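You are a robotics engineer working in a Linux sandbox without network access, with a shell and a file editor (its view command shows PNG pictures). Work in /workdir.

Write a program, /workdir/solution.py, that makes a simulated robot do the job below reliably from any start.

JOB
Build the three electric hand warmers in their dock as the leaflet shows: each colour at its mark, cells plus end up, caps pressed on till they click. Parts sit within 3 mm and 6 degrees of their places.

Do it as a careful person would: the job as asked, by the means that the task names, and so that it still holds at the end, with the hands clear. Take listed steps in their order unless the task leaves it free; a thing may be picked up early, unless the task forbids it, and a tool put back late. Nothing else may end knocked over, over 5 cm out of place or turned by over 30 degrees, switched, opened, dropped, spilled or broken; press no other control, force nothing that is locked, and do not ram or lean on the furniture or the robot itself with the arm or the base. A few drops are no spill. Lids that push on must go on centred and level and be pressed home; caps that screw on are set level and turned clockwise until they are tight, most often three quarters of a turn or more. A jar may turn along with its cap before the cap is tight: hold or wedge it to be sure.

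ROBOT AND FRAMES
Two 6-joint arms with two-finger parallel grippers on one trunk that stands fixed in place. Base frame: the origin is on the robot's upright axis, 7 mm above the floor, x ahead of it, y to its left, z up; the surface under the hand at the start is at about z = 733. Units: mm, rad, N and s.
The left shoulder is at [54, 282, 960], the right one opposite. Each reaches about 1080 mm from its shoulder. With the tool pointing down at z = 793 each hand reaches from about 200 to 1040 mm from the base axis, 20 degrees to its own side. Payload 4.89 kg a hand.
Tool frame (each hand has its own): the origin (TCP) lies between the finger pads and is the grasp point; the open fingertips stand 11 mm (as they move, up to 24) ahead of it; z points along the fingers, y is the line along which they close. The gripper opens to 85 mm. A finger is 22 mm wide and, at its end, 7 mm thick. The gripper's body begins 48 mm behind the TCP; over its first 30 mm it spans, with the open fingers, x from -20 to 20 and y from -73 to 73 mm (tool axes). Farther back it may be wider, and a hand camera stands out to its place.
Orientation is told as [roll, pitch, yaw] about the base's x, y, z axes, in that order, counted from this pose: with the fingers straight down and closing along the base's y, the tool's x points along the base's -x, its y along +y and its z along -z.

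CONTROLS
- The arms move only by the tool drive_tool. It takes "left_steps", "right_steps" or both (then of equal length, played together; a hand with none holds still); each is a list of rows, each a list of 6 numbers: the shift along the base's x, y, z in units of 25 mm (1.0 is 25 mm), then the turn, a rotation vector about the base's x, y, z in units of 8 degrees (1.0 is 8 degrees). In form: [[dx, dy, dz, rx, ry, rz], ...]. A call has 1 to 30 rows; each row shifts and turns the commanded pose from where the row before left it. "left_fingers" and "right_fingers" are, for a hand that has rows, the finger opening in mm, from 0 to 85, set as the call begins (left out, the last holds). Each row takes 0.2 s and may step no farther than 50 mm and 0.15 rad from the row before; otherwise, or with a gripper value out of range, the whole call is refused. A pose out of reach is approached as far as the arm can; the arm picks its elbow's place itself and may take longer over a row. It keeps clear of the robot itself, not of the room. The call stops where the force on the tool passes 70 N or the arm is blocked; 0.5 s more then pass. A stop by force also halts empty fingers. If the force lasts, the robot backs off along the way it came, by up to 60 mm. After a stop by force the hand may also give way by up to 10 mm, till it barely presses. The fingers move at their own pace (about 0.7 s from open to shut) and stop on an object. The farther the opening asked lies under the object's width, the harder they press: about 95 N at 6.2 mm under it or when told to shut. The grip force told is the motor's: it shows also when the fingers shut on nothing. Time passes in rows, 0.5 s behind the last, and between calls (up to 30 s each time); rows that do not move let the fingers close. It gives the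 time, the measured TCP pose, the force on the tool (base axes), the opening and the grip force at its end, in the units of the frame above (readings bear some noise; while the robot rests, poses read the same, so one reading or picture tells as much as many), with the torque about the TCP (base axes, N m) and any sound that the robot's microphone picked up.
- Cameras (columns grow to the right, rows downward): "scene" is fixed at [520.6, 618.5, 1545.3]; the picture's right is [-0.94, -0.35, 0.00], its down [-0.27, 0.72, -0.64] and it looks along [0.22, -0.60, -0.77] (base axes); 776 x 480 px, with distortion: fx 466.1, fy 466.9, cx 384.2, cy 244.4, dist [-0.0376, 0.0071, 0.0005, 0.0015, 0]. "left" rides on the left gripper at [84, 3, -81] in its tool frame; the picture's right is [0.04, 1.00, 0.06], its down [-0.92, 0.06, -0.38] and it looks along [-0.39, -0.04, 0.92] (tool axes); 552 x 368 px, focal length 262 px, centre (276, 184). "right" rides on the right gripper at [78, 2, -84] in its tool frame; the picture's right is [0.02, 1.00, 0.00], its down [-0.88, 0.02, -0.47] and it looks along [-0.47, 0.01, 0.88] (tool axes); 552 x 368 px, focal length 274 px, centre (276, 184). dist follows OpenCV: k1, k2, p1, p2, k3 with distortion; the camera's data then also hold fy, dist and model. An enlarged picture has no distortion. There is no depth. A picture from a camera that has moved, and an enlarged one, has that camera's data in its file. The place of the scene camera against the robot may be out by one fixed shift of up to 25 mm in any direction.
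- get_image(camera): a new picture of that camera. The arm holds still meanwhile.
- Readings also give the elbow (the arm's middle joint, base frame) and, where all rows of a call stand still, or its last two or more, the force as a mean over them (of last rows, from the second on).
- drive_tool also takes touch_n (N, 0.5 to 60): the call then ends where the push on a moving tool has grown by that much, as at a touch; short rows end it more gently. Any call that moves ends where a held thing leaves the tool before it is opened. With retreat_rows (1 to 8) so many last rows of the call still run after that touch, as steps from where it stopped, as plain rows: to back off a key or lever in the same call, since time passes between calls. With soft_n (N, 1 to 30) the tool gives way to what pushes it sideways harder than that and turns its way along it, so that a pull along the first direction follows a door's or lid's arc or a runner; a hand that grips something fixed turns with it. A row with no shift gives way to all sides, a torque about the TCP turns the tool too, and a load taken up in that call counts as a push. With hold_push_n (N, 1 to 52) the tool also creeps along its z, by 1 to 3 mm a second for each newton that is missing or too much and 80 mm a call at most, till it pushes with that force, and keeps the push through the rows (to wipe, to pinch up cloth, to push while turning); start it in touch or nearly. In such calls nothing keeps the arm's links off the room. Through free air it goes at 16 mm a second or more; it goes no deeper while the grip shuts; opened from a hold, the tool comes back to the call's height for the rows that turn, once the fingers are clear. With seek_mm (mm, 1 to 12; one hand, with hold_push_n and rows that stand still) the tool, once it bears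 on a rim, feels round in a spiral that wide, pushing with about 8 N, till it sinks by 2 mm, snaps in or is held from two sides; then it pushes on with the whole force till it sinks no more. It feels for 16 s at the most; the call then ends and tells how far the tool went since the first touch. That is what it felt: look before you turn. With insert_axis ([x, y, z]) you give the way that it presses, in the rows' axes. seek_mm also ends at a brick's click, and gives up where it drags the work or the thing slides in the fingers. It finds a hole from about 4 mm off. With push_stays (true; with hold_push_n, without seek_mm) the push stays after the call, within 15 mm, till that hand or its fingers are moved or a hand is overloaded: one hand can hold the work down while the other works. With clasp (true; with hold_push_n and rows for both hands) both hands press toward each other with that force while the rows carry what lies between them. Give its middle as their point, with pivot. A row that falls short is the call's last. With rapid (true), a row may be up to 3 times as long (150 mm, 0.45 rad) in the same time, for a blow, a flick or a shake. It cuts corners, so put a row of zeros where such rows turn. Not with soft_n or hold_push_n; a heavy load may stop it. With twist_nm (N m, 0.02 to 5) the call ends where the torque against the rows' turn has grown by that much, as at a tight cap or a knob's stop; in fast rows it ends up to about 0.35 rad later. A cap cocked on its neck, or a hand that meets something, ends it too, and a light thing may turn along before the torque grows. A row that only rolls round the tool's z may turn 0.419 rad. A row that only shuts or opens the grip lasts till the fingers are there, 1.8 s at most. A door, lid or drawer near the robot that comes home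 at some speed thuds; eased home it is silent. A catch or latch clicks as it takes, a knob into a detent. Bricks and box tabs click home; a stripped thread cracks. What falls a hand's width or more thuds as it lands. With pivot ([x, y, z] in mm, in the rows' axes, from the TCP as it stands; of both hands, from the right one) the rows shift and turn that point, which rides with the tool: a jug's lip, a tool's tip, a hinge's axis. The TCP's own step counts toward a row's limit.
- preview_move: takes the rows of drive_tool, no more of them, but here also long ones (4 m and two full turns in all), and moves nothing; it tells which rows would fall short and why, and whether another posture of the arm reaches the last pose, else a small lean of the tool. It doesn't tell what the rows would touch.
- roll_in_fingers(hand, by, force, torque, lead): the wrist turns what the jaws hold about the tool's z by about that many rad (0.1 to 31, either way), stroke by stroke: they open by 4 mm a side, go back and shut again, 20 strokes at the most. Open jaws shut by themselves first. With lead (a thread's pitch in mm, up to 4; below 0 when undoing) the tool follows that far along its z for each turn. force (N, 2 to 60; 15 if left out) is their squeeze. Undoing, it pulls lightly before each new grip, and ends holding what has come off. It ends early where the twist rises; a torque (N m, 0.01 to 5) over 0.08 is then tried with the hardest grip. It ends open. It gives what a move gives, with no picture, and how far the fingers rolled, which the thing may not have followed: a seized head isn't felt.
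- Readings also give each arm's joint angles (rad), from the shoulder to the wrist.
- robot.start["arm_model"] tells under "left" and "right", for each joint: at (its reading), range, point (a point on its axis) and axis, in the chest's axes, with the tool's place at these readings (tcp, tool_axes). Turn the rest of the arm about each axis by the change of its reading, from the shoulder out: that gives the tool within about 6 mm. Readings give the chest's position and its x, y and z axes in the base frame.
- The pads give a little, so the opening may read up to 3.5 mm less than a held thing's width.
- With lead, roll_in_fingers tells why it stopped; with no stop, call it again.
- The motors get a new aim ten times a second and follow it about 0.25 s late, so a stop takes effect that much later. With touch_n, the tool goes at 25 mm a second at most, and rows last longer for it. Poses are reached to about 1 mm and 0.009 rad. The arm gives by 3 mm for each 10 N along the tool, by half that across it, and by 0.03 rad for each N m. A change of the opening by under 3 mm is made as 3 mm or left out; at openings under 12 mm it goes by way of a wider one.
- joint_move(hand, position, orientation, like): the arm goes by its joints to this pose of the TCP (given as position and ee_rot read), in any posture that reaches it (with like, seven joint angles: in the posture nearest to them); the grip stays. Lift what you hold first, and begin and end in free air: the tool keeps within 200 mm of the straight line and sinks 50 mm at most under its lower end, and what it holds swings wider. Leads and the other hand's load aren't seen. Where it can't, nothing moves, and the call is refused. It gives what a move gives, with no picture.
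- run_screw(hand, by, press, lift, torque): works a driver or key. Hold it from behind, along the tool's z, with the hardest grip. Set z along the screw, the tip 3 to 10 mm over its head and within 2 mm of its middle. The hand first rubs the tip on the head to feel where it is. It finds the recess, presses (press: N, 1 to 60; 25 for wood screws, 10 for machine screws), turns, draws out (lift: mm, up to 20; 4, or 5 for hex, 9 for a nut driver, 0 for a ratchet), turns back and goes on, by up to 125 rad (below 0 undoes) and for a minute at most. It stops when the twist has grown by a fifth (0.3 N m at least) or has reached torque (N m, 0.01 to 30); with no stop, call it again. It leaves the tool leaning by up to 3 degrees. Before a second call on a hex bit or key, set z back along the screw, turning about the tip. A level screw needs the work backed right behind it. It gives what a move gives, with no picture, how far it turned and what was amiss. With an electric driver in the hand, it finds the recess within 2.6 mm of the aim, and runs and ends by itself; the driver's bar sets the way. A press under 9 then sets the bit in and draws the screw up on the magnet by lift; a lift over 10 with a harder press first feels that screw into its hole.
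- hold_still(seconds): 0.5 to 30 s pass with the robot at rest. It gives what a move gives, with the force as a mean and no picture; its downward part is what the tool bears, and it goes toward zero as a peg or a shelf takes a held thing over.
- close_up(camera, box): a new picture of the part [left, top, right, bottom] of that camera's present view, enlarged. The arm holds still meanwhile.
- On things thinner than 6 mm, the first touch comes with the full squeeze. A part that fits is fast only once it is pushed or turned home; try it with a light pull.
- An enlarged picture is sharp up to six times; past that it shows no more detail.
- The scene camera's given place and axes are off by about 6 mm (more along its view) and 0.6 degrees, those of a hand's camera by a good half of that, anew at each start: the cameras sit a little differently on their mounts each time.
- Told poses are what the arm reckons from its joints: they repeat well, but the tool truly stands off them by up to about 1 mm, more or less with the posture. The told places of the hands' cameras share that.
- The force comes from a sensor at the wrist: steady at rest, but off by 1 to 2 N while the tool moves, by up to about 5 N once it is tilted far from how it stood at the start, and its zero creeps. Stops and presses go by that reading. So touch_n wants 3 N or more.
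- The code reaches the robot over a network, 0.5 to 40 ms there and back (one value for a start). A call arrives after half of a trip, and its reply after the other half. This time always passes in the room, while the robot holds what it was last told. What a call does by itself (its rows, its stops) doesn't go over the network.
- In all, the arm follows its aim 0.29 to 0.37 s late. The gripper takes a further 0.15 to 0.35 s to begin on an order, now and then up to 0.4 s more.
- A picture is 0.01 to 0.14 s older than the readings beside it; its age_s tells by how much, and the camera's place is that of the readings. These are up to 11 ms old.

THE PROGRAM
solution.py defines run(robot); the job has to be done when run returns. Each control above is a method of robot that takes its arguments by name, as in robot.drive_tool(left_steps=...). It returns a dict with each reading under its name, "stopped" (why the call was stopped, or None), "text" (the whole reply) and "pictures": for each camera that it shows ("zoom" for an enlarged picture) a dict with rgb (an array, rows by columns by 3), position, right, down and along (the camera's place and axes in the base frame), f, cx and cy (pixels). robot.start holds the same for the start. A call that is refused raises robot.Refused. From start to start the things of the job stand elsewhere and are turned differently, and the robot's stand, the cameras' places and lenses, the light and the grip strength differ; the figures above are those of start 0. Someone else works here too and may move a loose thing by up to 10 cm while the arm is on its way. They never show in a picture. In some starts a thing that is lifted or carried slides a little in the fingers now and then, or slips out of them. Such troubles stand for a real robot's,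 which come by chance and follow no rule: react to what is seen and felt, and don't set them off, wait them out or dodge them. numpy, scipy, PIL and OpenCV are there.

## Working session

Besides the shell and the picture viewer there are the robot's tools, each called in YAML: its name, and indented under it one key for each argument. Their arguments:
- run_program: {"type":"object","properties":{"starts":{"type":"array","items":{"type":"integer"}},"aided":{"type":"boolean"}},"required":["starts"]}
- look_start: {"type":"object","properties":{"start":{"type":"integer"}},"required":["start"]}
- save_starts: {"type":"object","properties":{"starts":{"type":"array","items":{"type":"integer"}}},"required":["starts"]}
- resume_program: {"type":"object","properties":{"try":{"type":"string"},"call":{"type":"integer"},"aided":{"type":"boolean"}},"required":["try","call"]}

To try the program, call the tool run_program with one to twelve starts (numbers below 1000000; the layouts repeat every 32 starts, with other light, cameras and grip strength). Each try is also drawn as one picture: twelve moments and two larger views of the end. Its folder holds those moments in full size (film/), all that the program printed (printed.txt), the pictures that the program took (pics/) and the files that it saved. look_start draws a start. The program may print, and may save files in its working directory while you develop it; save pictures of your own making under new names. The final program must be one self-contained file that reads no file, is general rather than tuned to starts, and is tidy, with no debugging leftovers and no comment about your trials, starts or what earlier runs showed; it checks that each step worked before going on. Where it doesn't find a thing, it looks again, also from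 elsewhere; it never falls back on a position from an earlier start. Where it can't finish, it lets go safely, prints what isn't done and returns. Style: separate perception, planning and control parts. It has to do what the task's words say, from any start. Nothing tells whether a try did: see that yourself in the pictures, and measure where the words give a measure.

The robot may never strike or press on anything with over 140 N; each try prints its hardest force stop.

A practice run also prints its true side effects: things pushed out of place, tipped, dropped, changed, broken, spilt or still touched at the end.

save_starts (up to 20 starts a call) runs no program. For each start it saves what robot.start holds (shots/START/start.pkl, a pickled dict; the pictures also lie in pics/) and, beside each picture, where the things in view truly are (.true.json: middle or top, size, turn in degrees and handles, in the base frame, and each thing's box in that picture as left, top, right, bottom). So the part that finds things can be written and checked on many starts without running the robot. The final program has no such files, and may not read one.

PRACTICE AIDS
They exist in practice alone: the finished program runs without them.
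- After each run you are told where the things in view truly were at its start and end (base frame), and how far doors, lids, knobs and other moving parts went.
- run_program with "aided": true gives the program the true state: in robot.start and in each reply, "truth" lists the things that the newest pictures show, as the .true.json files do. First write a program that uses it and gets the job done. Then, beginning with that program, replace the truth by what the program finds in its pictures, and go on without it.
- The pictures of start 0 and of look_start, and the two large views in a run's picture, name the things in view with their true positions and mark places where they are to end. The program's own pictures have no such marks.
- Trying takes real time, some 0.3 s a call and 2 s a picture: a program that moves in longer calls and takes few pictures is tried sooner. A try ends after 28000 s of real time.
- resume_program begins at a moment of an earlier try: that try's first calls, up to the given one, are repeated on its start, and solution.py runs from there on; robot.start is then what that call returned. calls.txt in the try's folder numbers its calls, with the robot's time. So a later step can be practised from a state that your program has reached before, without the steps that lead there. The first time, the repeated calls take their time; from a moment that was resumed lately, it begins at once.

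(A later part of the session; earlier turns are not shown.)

```bash
cd /workdir && cat src/7_plan.py
```

```text
# ======================================================================================
# Planning: what the arms reach and what they must keep clear of
# ======================================================================================

SHOULDER = np.array([60.0, 420.0, 960.0])  # where the left arm's first two axes meet
UPPER_ARM, FOREARM, WRIST_OFFSET, WRIST_LINK, HAND_LENGTH = 425.0, 392.0, 134.0, 100.0, 242.0
ARM_RADIUS = 60.0
MOST_STRETCH = 806.0
MOST_ROLL = 155.0
MOST_LEAN = 52.0


def parking_pose(side):
    """Out of the other arm's way, with the camera on the middle of the table."""
    return shift(470, 480 * SIDES[side], 1080) @ turn(z=-50 * SIDES[side]) @ turn(y=-40) @ FINGERS_DOWN


class Posture:
    """How an arm stands for each of an array of tool poses."""

    def __init__(self, side, tools):
        self.side, self.tools = side, tools
        shoulder = SHOULDER * [1, SIDES[side], 1]
        axis = tools[:, :3, 2]
        wrist = tools[:, :3, 3] - HAND_LENGTH * axis
        x, y, _ = (wrist - shoulder).T
        bearing = np.arctan2(y, x) + SIDES[side] * np.arcsin((WRIST_OFFSET / np.hypot(x, y)).clip(0, 1))
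        self.ahead = np.c_[np.cos(bearing), np.sin(bearing), 0 * bearing]
        link = unit(np.cross(axis, np.cross(UP, self.ahead)))
        knee = wrist - WRIST_LINK * link
        out, up = ((knee - shoulder) * self.ahead).sum(1), knee[:, 2] - shoulder[2]
        self.bearing = np.degrees(bearing)
        self.stretch = np.hypot(out, up)
        self.roll = np.degrees(np.arctan2((np.cross(axis, link) * tools[:, :3, 0]).sum(1), -(link * tools[:, :3, 0]).sum(1)))
        self.lean = np.degrees(np.arccos(-axis[:, 2].clip(-1, 1)))

        cosine = (UPPER_ARM ** 2 + self.stretch ** 2 - FOREARM ** 2) / (2 * UPPER_ARM * self.stretch)
        rise = (np.arctan2(up, out) + np.arccos(cosine.clip(-1, 1)))[:, None]
        elbow = shoulder + UPPER_ARM * (np.cos(rise) * self.ahead + np.sin(rise) * UP)
        cuff = shoulder + out[:, None] * self.ahead + up[:, None] * UP
        forearm = [cuff + share * (elbow - cuff) for share in np.linspace(0, 1, 7)]
        self.spine = np.stack([wrist + 45 * axis, wrist, (wrist + knee) / 2, knee, (knee + cuff) / 2, *forearm], 1)

    def strain(self):
        """A cost for each pose: infinite where the arm cannot go, or would come near the other one."""
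        parked = parking_pose(self.side)[:2, 3] * [1, -1]
        apart = np.linalg.norm(np.hstack([self.spine, self.tools[:, None, :3, 3]])[..., :2] - parked, axis=2).min(1)
        possible = (self.stretch < MOST_STRETCH) & (np.abs(self.roll) < MOST_ROLL) & (self.lean < MOST_LEAN) & (apart > 220)
        cost = (self.lean / 25) ** 2 + 0.4 * (self.roll / MOST_ROLL) ** 2 + ramp(self.stretch, 780, MOST_STRETCH)
        return np.where(possible, cost, np.inf)


def within_reach(side, tools):
    """The poses, each drawn toward the shoulder as far as it takes to reach it."""
    tools = np.array(tools)
    for _ in range(6):
        posture = Posture(side, tools)
        tools[:, :3, 3] -= posture.ahead * (posture.stretch - MOST_STRETCH).clip(0)[:, None]
    return tools


def box_surface(low, high, gap):
    axes = [np.linspace(a, b, int(np.ceil((b - a) / gap)) + 1) for a, b in zip(low, high)]
    points = np.stack(np.meshgrid(*axes), -1).reshape(-1, 3)
    return points[((points == low) | (points == high)).any(1)]


@functools.lru_cache
def hand_points(opening):
    """Points all over the hand and its camera in the tool frame, with some room to spare behind the fingers."""
    fittings = [((30, -24, -125), (104, 24, -74)), ((-62, -24, -125), (-30, 24, -78))]
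    clouds = []
    for low, high in gripper_boxes(opening) + fittings:
        spare = 0 if high[2] > -40 else 5
        clouds.append(box_surface(np.subtract(low, spare), np.add(high, spare), 14 if spare else 5.5))
    return np.vstack(clouds)


def carried(tools, points):
    """Points of the tool frame, for each of an array of tool poses."""
    tools = tools.astype(np.float32)
    return points.astype(np.float32) @ tools[:, :3, :3].transpose(0, 2, 1) + tools[:, None, :3, 3]


class Terrain:
    """The bench as a relief: what is above it can also be reached straight from above."""

    # Room kept beside and under the hand, and what it costs to have less.
    MARGINS = ((10, 2.5, 0.5), (4, 2.5, 1.5), (2, 2.0, 4.0), (0, 1.5, np.inf))

    def __init__(self, bench, but=None):
        self.grid = Grid(*WORKSPACE, 2)
        self.awkward = bench.awkward
        self.widened = {0: bench.relief(self.grid, bench.outlines(but))}

    def intrusion(self, points, margin):
        """How deep each set of points dips into the relief when that is widened by the margin."""
        if margin not in self.widened:
            rounds = int(np.ceil(margin / 10))
            self.widened[margin] = cv2.dilate(self.widened[0], disc(margin / rounds / self.grid.step), iterations=rounds)
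        return (self.widened[margin][self.grid.cells(points)] - points[..., 2]).max(-1)

    def crowding(self, tools, opening):
        """A cost for each tool pose: the closer the hand comes to things, the higher."""
        points = carried(tools, hand_points(round(opening)))
        cost, close = np.zeros(len(tools)), np.arange(len(tools))
        for beside, under, price in self.MARGINS:
            close = close[self.intrusion(points[close], beside) > -under]
            cost[close] = price
        return cost

    def costs(self, tools, opening, rise=80):
        """For each arm, what it costs to come down to each of the tool poses."""
        costs = {}
        for side in SIDES:
            posture = Posture(side, tools)
            cost = np.maximum(posture.strain(), Posture(side, shift(z=rise) @ tools).strain())
            costs[side] = np.where(self.intrusion(posture.spine, ARM_RADIUS) > -ARM_RADIUS, np.inf, cost)
        wanted = np.isfinite(np.minimum(*costs.values())) & (np.abs(tools[:, 2, 1]) < 0.5)
        crowding = np.full(len(tools), np.inf)
        crowding[wanted] = self.crowding(tools[wanted], opening)
        for pose in self.awkward:
            crowding += 5 * (np.abs((tools - pose) / [0.35, 0.35, 0.35, 20]).max((1, 2)) < 1)
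        return {side: cost + crowding for side, cost in costs.items()}

    def path(self, side, start, goal, opening, load):
        """Tool poses that lead up from the start, over everything on the way, and down to the goal.

        A load is carried no higher than it has to be.
        """
        ends = np.array([np.r_[pose[:3, 3], swing_and_yaw(side, pose)] for pose in (start, goal)])
        change = ends[1] - ends[0]
        count = int(max(np.linalg.norm(change[:3]) / 40, np.linalg.norm(change[3:]) / 7)) + 2
        tools = [shift(*row[:3]) @ turn(*row[3:5]) @ turn(z=row[5]) @ FINGERS_DOWN for row in np.linspace(*ends, count)]
        points = hand_points(round(opening))
        if load:
            points = np.vstack([points, apply(load.pose, box_surface(load.shape.low, load.shape.high, 10))])
            tools = [shift(z=ends[:, 2].min() - tool[2, 3]) @ tool for tool in tools[:-1]] + tools[-1:]
        for _ in range(3):
            tools = within_reach(side, tools)
            lift = np.maximum(self.intrusion(carried(tools, points), 20) + 15,
                              self.intrusion(Posture(side, tools).spine, ARM_RADIUS + 10) + ARM_RADIUS)
            needed = np.maximum(ndimage.maximum_filter1d(tools[:, 2, 3] + lift, 3), tools[:, 2, 3])
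            tools[:, 2, 3] = np.minimum(np.maximum.accumulate(needed), np.maximum.accumulate(needed[::-1])[::-1])
        above = [shift(z=np.clip(near[2, 3] - pose[2, 3], 0, 60)) @ pose for pose, near in ((start, tools[0]), (goal, tools[-1]))]
        return [above[0], *tools, above[1], goal]


def swing_and_yaw(side, tool):
    """A tool orientation as a swing about x and y after a yaw, counted the way that the wrist can turn."""
    swing = unit(np.cross(-UP, tool[:3, 2])) * angle_between(-UP, tool[:3, 2])
    bearing = Posture(side, tool[None]).bearing[0]
    return swing[0], swing[1], bearing + wrapped(heading(-(turn(*-swing) @ tool)[:3, 0]) - bearing)


# ======================================================================================
# Planning: grasps, moves and places to look from
# ======================================================================================

FINGER_GAP = 6.5  # by so much the open fingers are wider than the part
# The flat of each kind that the pads may take: half its length along x and y, and its lower and upper end.
FLATS = {"core": (19, 8.5, 16, 63.7), "shell": (18, 7.5, 0, 44), "cap": (18, 7.5, 0, 32), "cell": (0, 0, 1.4, 62.3),
         "bridge": (19, 8.5, 0, 9.9)}
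# A cell is let go this far above its seat at most, so that the fingers can hold it lower down.
SLACK = {"cell": 8.0}


class Grasps:
    """The ways to take one kind of part, as tool poses in its frame.

    The array `tools` is indexed by grip and by the turns about the part's axis that leave it
    the same; `widths` and `costs` are indexed by grip.
    """

    def __init__(self, kind, shape, scale):
        half_x, half_y, low, high = np.multiply(FLATS[kind], scale)
        self.spins = np.array([turn(z=angle) for angle in range(0, 360, 15 if kind == "cell" else 180)])
        size = np.ptp(max(shape.solids, key=lambda points: np.ptp(points[:, 2])), axis=0)
        grips = []
        for quarter, width, half in [(0, size[1], half_x)] + [(90, size[0], half_y)] * (kind != "cell"):
            flat = np.array([(x, 0, z) for x in np.linspace(-half, half, 9) for z in np.arange(low + 0.25, high, 0.5)])
            for x, z, lead, tilt in self.pinches(half, low, high):
                tool = shift(x, 0, z) @ turn(y=tilt) @ FINGERS_DOWN @ shift(z=lead - fingertip(width))
                cost = self.looseness(flat, tool, width) + 0.5 * (x != 0) + 1.5 * (abs(x) > half - 2 and x != 0) + 0.3 * (quarter != 0)
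                if np.isfinite(cost) and self.fits(shape, turn(z=quarter) @ tool, width):
                    grips.append((self.spins @ turn(z=quarter) @ tool, width, cost))
        if kind == "cell":
            length = shape.size[2]
            grips.append((self.spins @ shift(*shape.middle) @ turn(x=90) @ shift(z=6 - fingertip(length)), length, 4.0))
            grips.append((grips[-1][0] @ turn(z=180), length, 4.0))
        self.tools, self.widths, self.costs = (np.array(column) for column in zip(*grips))

    @staticmethod
    def pinches(half, low, high):
        """Points (x, z) of a flat, how far the fingertips reach past them, and the fingers' angle from the part's axis."""
        depths = ((1, 0), (3, 1), (4, 3), (6, 5), (9, 0), (9, 7), (13, 2), (13, 11))
        depths = [(down, lead) for down, lead in depths if down < high - low - 2]
        pinches = [(x, high - down, lead, tilt) for x in ((0, -9, 9) if half > 12 else (0,)) for down, lead in depths
                   for tilt in (0, 8, 16, 24, 32, 40, 45, 50)]
        pinches += [(max(half - 1, 5), high - down, lead, tilt) for down, lead in depths[1::2] for tilt in range(-32, 33, 16)]
        pinches += [(0, low + down, lead, tilt) for down, lead in depths for tilt in (135, 155, 180)]
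        pinches += [(max(half - 4, 0), z, lead, tilt) for z in np.arange(high - 4, low + 3, -9) for lead in (2, 6)
                    for tilt in (45, 68, 90, 112, 135)]
        return dict.fromkeys(pinches + [(-x, z, lead, wrapped(-tilt)) for x, z, lead, tilt in pinches])

    @staticmethod
    def looseness(flat, tool, width):
        """A cost that grows as less of the flat lies under the pad."""
        x, _, z = apply(inverse(tool), flat).T
        touched = flat[(np.abs(x) < PAD_WIDTH / 2) & (z < fingertip(width)) & (z > fingertip(width) - PAD_LENGTH)]
        if not len(touched):
            return np.inf
        depth = 0.5 * len(touched) / min(9, 9 * PAD_WIDTH / (np.ptp(flat[:, 0]) + 1e-6))
        return 15 / depth if depth > 3 else np.inf

    @staticmethod
    def fits(shape, tool, width):
        """Whether the part keeps clear of the palm."""
        x, _, z = apply(inverse(tool), box_surface(shape.low, shape.high, 8)).T
        return not ((np.abs(x) < 24) & (z < fingertip(width) - 48)).any()

    def costs_at(self, terrain, pose):
        """For each arm, the cost of each grip and turn on a part in this pose."""
        costs = {side: np.zeros(self.tools.shape[:2]) for side in SIDES}
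        for width in np.unique(self.widths):
            chosen = self.widths == width
            for side, cost in terrain.costs((pose @ self.tools[chosen]).reshape(-1, 4, 4), width + FINGER_GAP).items():
                costs[side][chosen] = cost.reshape(-1, len(self.spins))
        return costs

    def best(self, taking, leaving):
        """The cheapest way to serve both ends: its cost, arm, width, and the grasp at each end."""
        totals = {side: taking[side] + (leaving[side].min(1) + self.costs)[:, None] for side in SIDES}
        side = min(SIDES, key=lambda side: totals[side].min())
        grip, spin = np.unravel_index(totals[side].argmin(), totals[side].shape)
        release = self.tools[grip, leaving[side][grip].argmin()]
        return totals[side].min(), side, self.widths[grip], self.tools[grip, spin], release

    def righting(self, tipped):
        """Costs that leave only those grips with which a tipped part can be turned a quarter toward upright."""
        angles = np.degrees(np.arccos(-self.tools[:, :, 2, 2].clip(-1, 1)))
        return dict.fromkeys(SIDES, np.where(np.abs(angles - (90 * tipped - 45)) < 6, 15.0 * tipped, np.inf))


@dataclass
class Move:
    """Taking a part and bringing it to a seat, or else to a spot on the table where it can be taken better.

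    `grasp` and `release` are the tool's poses in the frames of the part and of its goal.
    """
    cost: float
    side: str
    width: float
    grasp: np.ndarray
    release: np.ndarray
    part: Part
    seat: Seat = None
    spot: np.ndarray = None

    @property
    def spin(self):
        """The turn about its own axis with which the part arrives at its goal."""
        return self.release @ inverse(self.grasp)


class Planner:
    DETOUR = 3.0  # the cost of setting a part down on the way

    def __init__(self, bench, cameras):
        self.bench, self.cameras = bench, cameras
        self.grasps = {kind: Grasps(kind, shape, bench.scale) for kind, shape in bench.shapes.items()}

    def release_pose(self, seat):
        return shift(z=SLACK.get(seat.kind, 0.0)) @ self.bench.part_at(seat).pose

    def next_move(self, kind):
        """The best move toward filling the open seats of this kind, or None; first the dock is cleared."""
        choices = [[part] for part in self.bench.strays()] + [[part for part in self.bench.loose if part.kind == kind]]
        return next(filter(None, (self.best_move(parts) for parts in choices if parts)), None)

    def best_move(self, parts):
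        """The best move for one of some parts of one kind, or None."""
        kind = parts[0].kind
        grasps, seats = self.grasps[kind], self.bench.open_seats(kind)
        terrain = Terrain(self.bench, but=parts[0] if len(parts) == 1 else None)
        taking = [grasps.costs_at(Terrain(self.bench, but=part), part.pose) for part in parts]
        leaving = [grasps.costs_at(terrain, self.release_pose(seat)) for seat in seats]
        moves = [[Move(*grasps.best(take, leave), part, seat) for seat, leave in zip(seats, leaving)]
                 for part, take in zip(parts, taking)]
        table = [[min(move.cost, 50) + 1000 * (not move.seat.takes(move.part)) for move in row] for row in moves]
        for row, column in sorted(zip(*linear_sum_assignment(table)), key=lambda pair: table[pair[0]][pair[1]]):
            options = [moves[row][column]] if kind == self.bench.step() else []
            if not options or options[0].cost > 2.5 * self.DETOUR:
                options += self.detours(parts[row], taking[row], leaving[column])
            move = min(options, key=lambda move: move.cost, default=None)
            if move and np.isfinite(move.cost):
                return move
        return None

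    def detours(self, part, taking, leaving):
        """Moves that set the part down on the table, no more tipped than it is, costed all the way to its seat."""
        grasps, terrain = self.grasps[part.kind], Terrain(self.bench, but=part)
        for there in self.spots(part):
            if there.tipped <= part.tipped:
                costs = grasps.costs_at(terrain, there.pose)
                move = Move(*grasps.best(taking, costs), part, spot=there.pose)
                move.cost += self.DETOUR + grasps.best(costs, grasps.righting(there.tipped) if there.tipped else leaving)[0]
                yield move

    def spots(self, part):
        """The part in all the poses in which it could rest on free places of the table."""
        for place, rest in itertools.product(self.free_places(part), rests_of(part.kind)):
            for yaw in range(0, 1 if part.kind == "cell" and rest != "broad side" else RESTS[rest][1], 45):
                yield replace(part, pose=shift(*place, self.bench.table) @ turn(z=yaw) @ resting(part.shape, rest))

    def free_places(self, part, count=3):
        """Roomy places on the bare table, near the part and the dock."""
        grid = self.bench.grid
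        free = self.bench.bare & (self.bench.relief(grid, self.bench.outlines(but=part)) < self.bench.table + 1)
        room = ndimage.distance_transform_edt(free) * grid.step
        places, room = grid.places(*np.nonzero(room > 50)), room[room > 50]
        wanted = (self.bench.dock[:2, 3] + part.middle[:2]) / 2 * [0, 0.6] + [640, 0]
        worth = np.minimum(room, 100) - 0.25 * np.linalg.norm(places - wanted, axis=1)
        for _ in range(count):
            if len(places):
                best = places[worth.argmax()]
                yield best
                apart = np.linalg.norm(places - best, axis=1) > 110
                places, worth = places[apart], worth[apart]

    def laying_aside(self, side, part, tool, width):
        """The tool pose that lays the held part on a free place of the table, upright if it can be."""
        spots = list(self.spots(part))
        tools = np.array([there.pose @ inverse(part.pose) @ tool for there in spots])
        costs = Terrain(self.bench).costs(tools, width + FINGER_GAP)[side]
        return tools[(costs + [10 * there.tipped for there in spots]).argmin()]

    def viewing(self, point, direction):
        """The arm and tool pose from which a camera sees the point from about that direction."""
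        turns = [turn(z=yaw) @ turn(y=tilt) @ FINGERS_DOWN for yaw in range(0, 360, 15) for tilt in range(-40, 31, 10)]
        terrain, options = Terrain(self.bench), []
        for (side, camera), distance in itertools.product(self.cameras.items(), (230, 310)):
            tools = shift(*point) @ np.array(turns) @ shift(*-apply(camera.mount, [0, -0.15 * distance, distance]))
            askew = 1 - unit((tools @ camera.mount)[:, :3, 3] - point) @ unit(direction)
            costs = terrain.costs(shift(z=-20) @ tools, FULL_OPENING, rise=20)[side] + 40 * askew
            options.append((costs.min(), side, tools[costs.argmin()]))
        return min(options, key=lambda option: option[0])[1:]

    def pressing(self, point, opening, yaws):
        """The arm and tool pose that put the fingertips' lower edge on the point, or None."""
        tools = np.array([shift(*point) @ turn(z=yaw) @ turn(y=tilt) @ FINGERS_DOWN for yaw in yaws for tilt in range(-36, 37, 6)])
        corners = carried(tools, pad_shape(opening).corners)
        lowest = corners[..., 2] < corners[..., 2].min(1, keepdims=True) + 0.01
        tools[:, :3, 3] += point - (corners * lowest[..., None]).sum(1) / lowest.sum(1, keepdims=True)
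        costs = Terrain(self.bench).costs(shift(z=4) @ tools, opening, rise=30)
        side = min(SIDES, key=lambda side: costs[side].min())
        return (side, tools[costs[side].argmin()]) if np.isfinite(costs[side].min()) else None


LOOKING_HEIGHT = WORK_LEVEL + 280


def survey_poses(side, trays):
    """Where one arm looks from to cover its half of the workplace, which the trays mark out."""
    middles = sorted((tray.mean(0) for tray in trays), key=lambda middle: middle[1])
    frame = shift(*np.mean([middles[0], middles[-1]], 0), LOOKING_HEIGHT) @ turn(z=heading(middles[-1] - middles[0]) - 90)
    stations = [(-230, 420, 0), (-230, 250, 0), (-230, 80, 0), (-90, 80, 0), (-90, 250, 0), (-90, 420, 0),
                (50, 420, 0), (50, 250, 0), (50, 80, 0), (50, 150, -130), (50, 290, -130), (20, 400, -110)]
    return within_reach(side, [frame @ shift(x, y * SIDES[side]) @ turn(z=yaw * SIDES[side]) @ FINGERS_DOWN
                               for x, y, yaw in stations])


def inspection_poses(place):
    """The arm that is nearer to a place, and three poses from which it sees the place from different sides."""
    side = "left" if place[1] > 0 else "right"
    frame = shift(*place[:2], LOOKING_HEIGHT) @ turn(z=heading(place - SHOULDER * [1, SIDES[side], 1]))
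    return side, within_reach(side, [frame @ shift(x, y) @ turn(-y / 10, tilt) @ FINGERS_DOWN
                                     for x, y, tilt in ((-60, 110, -12), (70, 0, -6), (-60, -110, -12))])
```

```bash
cd /workdir && cat src/6_bench.py; cat dbg.py; cat lg att.py show.py ed.py
```

```text
# ======================================================================================
# Perception: all that is known about the workplace
# ======================================================================================

# The leaflet's steps in their order: how high above the pocket's floor each kind sits, and where along it.
STEPS = {"core": (0.0, (0,)), "shell": (14.2, (0,)), "cell": (14.2, (-BAY_OFFSET, BAY_OFFSET)),
         "bridge": (70.8, (0,)), "cap": (58.2, (0,))}
# How far above its seat each kind meets what it goes into or over.
ENTRY = {"core": 10.0, "shell": 49.5, "cell": 49.5, "bridge": 8.6, "cap": 27.1}
MATES = {"shell": "core", "cell": "core", "bridge": "cell", "cap": "bridge"}
TINTED = ("core", "shell", "cap")


@dataclass(eq=False)
class Seat:
    """The place of one part in the warmer of some colour, in the dock's frame.

    It is `filled` once a part is in it, and `done` once that part is known to be home.
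    `offset` tells how far from its ideal place that part was last seen.
    """
    kind: str
    warmer: str
    local: np.ndarray
    offset: np.ndarray = None
    filled: bool = False
    clicked: bool = False
    done: bool = False

    def __str__(self):
        return f"{self.kind} of the {self.warmer} warmer"

    def takes(self, part):
        return part.kind == self.kind and part.colour in ("", self.warmer)


class Bench:
    """The table with the dock, the trays, the parts and whatever else stands on it."""

    def __init__(self, views, dock, scale):
        self.dock, self.scale = dock, scale
        self.dock_shape = dock_shape(scale)
        self.shapes = part_shapes(scale)
        self.table = dock[2, 3] - DOCK_HEIGHT * scale
        self.seats = [Seat(kind, colour, shift(mark + x * scale, 0, (z - POCKET_DEPTH) * scale))
                      for kind, (z, places) in STEPS.items()
                      for colour, mark in read_marks(views, dock, scale).items() for x in places]
        self.grid = Grid(*WORKSPACE, 4)
        self.trays = [fit_rims(views, tray, self.table) for tray in find_trays(views, self.table + TRAY_RIM)]
        self.sockets = [top for tray in self.trays for top in find_sockets(views, tray, self.table, scale)]
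        self.loose = []
        self.awkward = []  # tool poses in which a step has failed
        self.obstacles, self.bare = find_obstacles(views, self.grid, self.table, self.known())
        self.top = self.grid.filled(np.zeros(self.grid.shape, np.uint8),
                                    np.vstack([self.grid.places(*np.nonzero(self.bare)), *self.trays]), 1)

    def step(self):
        """The kind of part whose turn it is; None when all is built."""
        return next((seat.kind for seat in self.seats if not seat.done), None)

    def open_seats(self, kind):
        return [seat for seat in self.seats if seat.kind == kind and not seat.filled]

    def part_at(self, seat):
        return Part(seat.kind, self.shapes[seat.kind], self.dock @ seat.local, seat.warmer * (seat.kind in TINTED))

    def entered(self, part, seat):
        """Whether the part is in the seat, or far enough on its way into it to be pressed home."""
        offset = part.middle - self.part_at(seat).middle
        twist = 0 if seat.kind == "cell" else wrapped(2 * (heading(part.pose[:3, 0]) - heading(self.dock[:3, 0]))) / 2
        return (np.linalg.norm(offset[:2]) < 3.5 and -4 < offset[2] < ENTRY[seat.kind] * self.scale - 3
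                and angle_between(part.pose[:3, 2], UP) < 8 and abs(twist) < 7)

    def doubt(self, tool):
        """After a setback its tool pose is shunned, and bridges that lie open have to be seen again."""
        if tool is not None:
            self.awkward.append(tool)
        uncapped = [seat.warmer for seat in self.open_seats("cap")]
        for seat in self.seats:
            seat.done &= not (seat.kind == "bridge" and seat.warmer in uncapped)

    def seated(self):
        return [self.part_at(seat) for seat in self.seats if seat.filled]

    def strays(self):
        """The loose parts that lie on the dock, the uppermost first."""
        over = [part for part in self.loose
                if (np.abs(apply(inverse(self.dock), part.middle)) < self.dock_shape.high + 5)[:2].all()]
        return sorted(over, key=lambda part: -part.middle[2])

    def blockers(self, but=None):
        """Boxes round everything that may hide a loose part."""
        dock = self.dock, self.dock_shape.low, self.dock_shape.high
        return [dock] + [part.box for part in self.loose + self.seated() if part is not but]

    def seat_blockers(self, seat):
        """Boxes round everything that may hide the part in a seat."""
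        others = [self.part_at(other) for other in self.seats
                  if other.filled and other is not seat and (other.warmer != seat.warmer or seat.kind == "cell")]
        return self.blockers()[:1] + [part.box for part in others + self.loose] + self.obstacle_boxes()

    def obstacle_boxes(self):
        """Boxes round the obstacles, except for the leaflet, which stands behind the work."""
        return [(np.eye(4), np.r_[top[:, :2].min(0), self.table], top.max(0))
                for top in self.obstacles if top[:, 0].mean() < self.dock[0, 3]]

    def supports(self):
        """Top outlines of what parts may rest on, other than the table."""
        return ([np.c_[tray, np.full(4, self.table + TRAY_FLOOR)] for tray in self.trays]
                + [apply(self.dock, self.dock_shape.corners)])

    def rims(self):
        rims = []
        for tray in self.trays:
            inner = tray + 2 * RIM_WIDTH * unit(tray.mean(0) - tray)
            rims += [np.c_[[tray[k - 1], tray[k], inner[k - 1], inner[k]], np.full(4, self.table + TRAY_RIM)]
                     for k in range(4)]
        return rims

    def outlines(self, but=None):
        """Point sets that cover everything on the table, each up to its highest point."""
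        parts = [points for part in self.loose + self.seated() if part is not but for points in part.solids]
        return self.supports() + self.rims() + self.sockets + self.obstacles + parts

    def relief(self, grid, outlines):
        heights = np.full(grid.shape, self.table, np.float32)
        for points in sorted(outlines, key=lambda points: points[:, 2].max()):
            grid.filled(heights, points, points[:, 2].max())
        return heights

    def aim_for(self, seat):
        """The seat's pose, shifted toward where the parts that it goes onto really sit."""
        offsets = [other.offset for other in self.seats if other.warmer == seat.warmer and other.kind == MATES.get(seat.kind)]
        return shift(*0.7 * np.mean(offsets or [UP], 0)[:2]) @ self.dock @ seat.local

    def registered(self, views, blockers):
        """Those of the views that show the dock with what is fast in it, each moved to fit that exactly."""
        fast = [seat for seat in self.seats if seat.done and seat.kind in TINTED]
        pieces = [(self.dock_shape, np.eye(4))] + [(self.shapes[seat.kind], seat.local) for seat in fast]
        shape = Shape([apply(local, points) for piece, local in pieces for points in piece.solids],
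                      [apply(local, points) for piece, local in pieces for points in piece.lines])
        others = self.loose + [self.part_at(seat) for seat in self.seats if seat.filled and seat not in fast]
        blockers = blockers + [part.box for part in others] + self.obstacle_boxes()
        fits = [fit_pose(shape, self.dock, [view], [1, 1, 1, 0.3, 0.3, 0.3], blockers, frame=view.pose,
                         reaches=(4 + np.linalg.norm(view.eye - self.dock[:3, 3]) / 60, 4, 1.5)) for view in views]
        return [view.moved(self.dock @ inverse(pose)) for view, (pose, support) in zip(views, fits) if support > 0.45]

    def open_area(self):
        """Where parts are looked for: on the table, but not in tall things."""
        tall = self.relief(self.grid, self.obstacles) > self.table + 110
        return (cv2.erode(self.top, disc(2)) > 0) & ~ndimage.binary_erosion(tall, disc(5))

    def resting_candidates(self, views):
        """Whatever in an overview may be a part that rests flat on something, or is in a seat."""
        seated = self.seated()
        space, floor = PaintSpace(views, self.grid, self.table, seated), self.relief(self.grid, self.supports())
        parts = [Part(kind, shape, pose) for kind, shape in self.shapes.items() if self.open_seats(kind)
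                 for pose in space.resting_poses(shape, rests_of(kind), floor, self.open_area())]
        parts += [part.end_for_end() for part in parts if part.tipped == 1 and part.kind != "core"]
        parts = [part for part in parts if not any(part.overlaps(other) for other in seated)]
        parts += [replace(self.part_at(seat), pose=shift(z=z) @ self.part_at(seat).pose)
                  for seat in self.open_seats(self.step()) for z in np.arange(0, ENTRY[seat.kind], 5)]
        return try_candidates(parts, views, 6, seated)

    def askew_candidates(self, views):
        """Whatever may be a part in any attitude, of the kinds of which too few have been made out."""
        sure = [part for part in self.loose if part.merit > 0.65]
        missing = {kind: len(self.open_seats(kind)) - sum(part.kind == kind for part in sure) for kind in STEPS}
        if not any(missing.values()):
            return []
        space = PaintSpace(views, self.grid, self.table, sure + self.seated())
        parts = [Part(kind, shape, pose) for kind, shape in self.shapes.items() if missing[kind]
                 for pose in space.any_poses(shape, self.open_area(), missing[kind] + 4)]
        return try_candidates(parts + [part.end_for_end() for part in parts], views, 6, sure + self.seated(), ASKEW_FREEDOM)

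    def shortlist(self, candidates, least, spare=0):
        """The best candidates of each kind, as many as are still needed and some to spare."""
        best = winners(candidates, least)
        return [part for kind in STEPS
                for part in [part for part in best if part.kind == kind][:len(self.open_seats(kind)) + spare]]

    def take_stock(self, candidates, views):
        """Decides which candidates are the loose parts."""
        likely = self.shortlist(candidates, 0.4) + self.seated()
        self.loose = self.shortlist(try_candidates(candidates, views, 3, likely), 0.48)
        for kind in TINTED:
            parts = [part for part in self.loose if part.kind == kind]
            if parts:
                name_colours(parts, [seat.warmer for seat in self.open_seats(kind)], views, self.loose)
        for seat in self.open_seats(self.step()):
            for part in self.loose:
                if seat.takes(part) and self.entered(part, seat):
                    seat.filled = True
                    self.loose.remove(part)
                    break

    def known(self):
        """The corners of the trays, the dock and the parts."""
        return ([np.vstack([top, top - TRAY_FLOOR * UP, top + (TRAY_RIM - TRAY_FLOOR) * UP]) for top in self.supports()]
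                + self.sockets + [part.corners for part in self.loose + self.seated()])

    def map_obstacles(self, views):
        self.obstacles, self.bare = find_obstacles(views, self.grid, self.table, self.known())
import subprocess,sys,pickle,time
subprocess.run([sys.executable,'/workdir/build.py'])
sys.path.insert(0,'/workdir')
from sol import *
import sol
from mont import montage
np.set_printoptions(precision=2,suppress=True,linewidth=170)
def tool_of(e):
    T=np.eye(4); T[:3,:3]=e['R']; T[:3,3]=e['pos']; return T
def load(path):
    D=pickle.load(open(path,'rb')); S=D[0] if isinstance(D,tuple) else D
    cams={}
    for e in S:
        if e['side'] not in cams: cams[e['side']]=Camera(e['pic'],tool_of(e))
    V=[View(e['pic'],cams[e['side']],e['op']) for e in S]
    return V,cams,D
def draw(view,items,z=1,blockers=(),crop=None):
    im=cv2.resize(view.rgb[...,::-1],None,fx=z,fy=z,interpolation=cv2.INTER_CUBIC)
    for shape,pose in items:
        e=find_edges(shape,pose,view,4,blockers)
        if not len(e.points): continue
        ok=(e.strength*ramp(np.abs(e.offset),3,1.5)).max(1)
        for p,o in zip(view.project(e.points),ok):
            cv2.circle(im,tuple(np.round(((p+.5)*z-.5)*16).astype(int)),12,(0,255,255) if o>.5 else (0,0,255),-1,cv2.LINE_AA,4)
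    if crop is not None:
        c=view.project(crop[0])*z; r=crop[1]*z*view.focal/np.linalg.norm(view.eye-crop[0])
        im=cv2.getRectSubPix(im,(int(3*r),int(2*r)),(float(c[0]),float(c[1])))
    return im
from truthlib import truth
def cal(st):
    V,cams,D=load(f'runs/008_start{st}/S.pkl'); P,s,M=pickle.load(open('tmp/cal.pkl','rb'))[st]
    for k in cams: cams[k].mount=M[k]
    return V,cams,D,P,s
def kind_of(t): return t['name'].split()[-1]
def colour_of(t): c=t['name'].split()[0]; return c if c in COLOURS else None
import os
class Run:
    def __init__(s,name):
        s.R=R=pickle.load(open(f'/workdir/runs/{name}/rec.pkl','rb'))
        class F: start=R[0][2]
        s.arms={k:Arm(F,k) for k in SIDES}; s.V={}; s.tool={}; s.surveys=[]; cur=[]
        for k,(n,a,r) in enumerate(R):
            if n=='drive_tool':
                for arm in s.arms.values(): arm.read(r)
                s.tool[k]=s.arms['left' if 'left_steps' in a else 'right'].pose
            elif n in('get_image','close_up') and a['camera']!='scene':
                arm=s.arms[a['camera']]; s.V[k]=View(list(r['pictures'].values())[0],arm.camera,arm.opening)
                if n=='get_image' and arm.pose[2,3]<1100: cur.append(k)
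                elif n=='close_up' and cur: s.surveys.append(cur); cur=[]
        if cur: s.surveys.append(cur)
        f=f'/workdir/runs/{name}/cal.pkl'; ov=s.views(s.surveys[0])
        if not os.path.exists(f):
            d,sc=calibrate(ov,*find_dock(ov)); pickle.dump((d,sc,{k:a.camera.mount for k,a in s.arms.items()}),open(f,'wb'))
        s.dock,s.scale,M=pickle.load(open(f,'rb'))
        for k in M: s.arms[k].camera.mount=M[k]
        s.bench=Bench(ov,s.dock,s.scale)
    def views(s,ks): return [s.V[k] for k in ks if k in s.V]
    def fill(s,kinds):
        for seat in s.bench.seats: seat.filled=seat.kind in kinds
def rest(p):
    z=p.pose[2]; return 'U' if z[2]>.7 else 'D' if z[2]<-.7 else 'B' if abs(z[1])>.7 else 'N'
def ps(p): return '%s%s m%.2f %s y%d t%d'%(p,rest(p),p.merit,p.middle.round(1),heading(p.pose[:3,0 if abs(p.pose[2,2])>.7 else 2]),angle_between(p.pose[:3,2],UP))
def shares(part,views,blockers=()):
    out=[]
    for paint,end,points in part.shape.patches:
        pl=[(v,patch_pixels(part,points,v,blockers)) for v in views if part.turns_end_to(end,v)]
        vals=[x for v,px in pl if px.size for x in look_up(v.paints[paint],px)[0]]
        out.append('%s %.2f'%(paint,np.mean(vals)/255) if len(vals)>=3 else '-')
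    return ' '.join(out)+' sup %.2f'%Edges.joined([find_edges(part.shape,part.pose,v,4,blockers) for v in views]).support()
import re
def stocks(name):
    out=[]; filled=None
    for l in open(f'/workdir/runs/{name}/log.txt'):
        m=re.search(r'stock #(\d+) (\d+) of (\d+) (\S+)',l)
        if m: out.append((int(m[1]),int(m[2]),int(m[3]),m[4]))
    return out
def restock(r,name,i,filled=None,verbose=True):
    end,_,n,bits=stocks(name)[i]; b=r.bench; ks=[s for s in r.surveys if s[-1]<=end][-1][-24:]
    bits=filled or (bits if bits[0] in '01' else '1'*(18-n)+'0'*n)
    for s,c in zip(b.seats,bits): s.filled=s.done=c=='1'; s.offset=np.zeros(3)
    ov=r.views(ks); views=ov+r.views(range(ks[-1]+1,end+1)); b.loose=[]; r.ov,r.all=ov,views
    for find in (b.resting_candidates,b.askew_candidates):
        t=time.time(); c=find(ov); sl=b.shortlist(c,.36,1); b.take_stock(b.loose+c,views)
        if verbose and c: print(name,i,find.__name__,len(c),'short',len(sl),'->',len(b.loose),'of',bits.count('0'),'%.1fs'%(time.time()-t),'| odd:',[ps(p) for p in b.loose if p.merit<.7 or angle_between(p.pose[:3,2],UP)>4],'| spare:',[ps(p) for p in sl if not any(p.overlaps(q) for q in b.loose)])
    b.map_obstacles(ov); return b
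#!/bin/bash
# lg run from to
grep -v '^   [a-z]' /workdir/runs/$1/log.txt | awk -v a=${2:-0} -v b=${3:-99999} '$1>=a && $1<=b' | sed 's/stopped in row/row/; s/ ([a-z]* hand): the force on the tool changed by.*/ touch/; s/   */ /g' | cut -c1-${4:-200}
"""att.py glob: per move, the number of stops in insertion"""
import sys,glob,re,collections
st=collections.defaultdict(list)
for f in sorted(sum((glob.glob(f'/workdir/runs/{g}/log.txt') for g in sys.argv[1:]),[])):
    for blk in open(f).read().split(' MOVE ')[1:]:
        m=re.match(r"#(\d+) \('(?:\w+ )?(\w+?)[UDBN] .*?'(left|right)', 'cost \S+ w (\S+) tilt (\d+)', '",blk)
        if not m: continue
        blk=re.split('SEAT|Setback',blk)[0]; looks=len(set(re.findall(r'fit #(\d+) \w+ 2 ',blk)))-1 if ' reg ' in blk else blk.count('seat #')
        if looks>0: st[m[2],f.split('/')[-2][:3],float(m[4])>36].append('%s:%s t%s x%d'%(f.split('start')[1].split('/')[0],m[1],m[5],looks) if looks>1 else None)
for k in sorted(st): print(k,len(st[k]),[x for x in st[k] if x])
import pickle,sys,cv2,numpy as np
from mont import montage
ims=[]; cols=int(sys.argv[1]); w=int(sys.argv[2])
for a in sys.argv[3:]:
    if 'start' in a: R=pickle.load(open(f'runs/{a}/rec.pkl','rb')); n=a.split('start')[1]; continue
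    k=int(a); p=R[k][2]['pictures']; im=np.ascontiguousarray(list(p.values())[0]['rgb'][...,::-1]); cv2.putText(im,n+':'+str(k),(3,18),0,0.7,(0,255,255),2); ims.append(im)
montage(ims,'tmp/m.png',cols,w,w*2//3)
def sub(f,a,b,n=1):
    f='/workdir/src/'+f if not f.startswith('/') else f
    s=open(f).read(); assert a in s,(f,a); open(f,'w').write(s.replace(a,b) if n==0 else s.replace(a,b,n))
def cut(f,a,b,new):
    """replace from the start of a up to the start of b (None = end)"""
    f='/workdir/src/'+f if not f.startswith('/') else f
    s=open(f).read(); i=s.index(a); j=s.index(b,i+1) if b else len(s); open(f,'w').write(s[:i]+new+s[j:])
```

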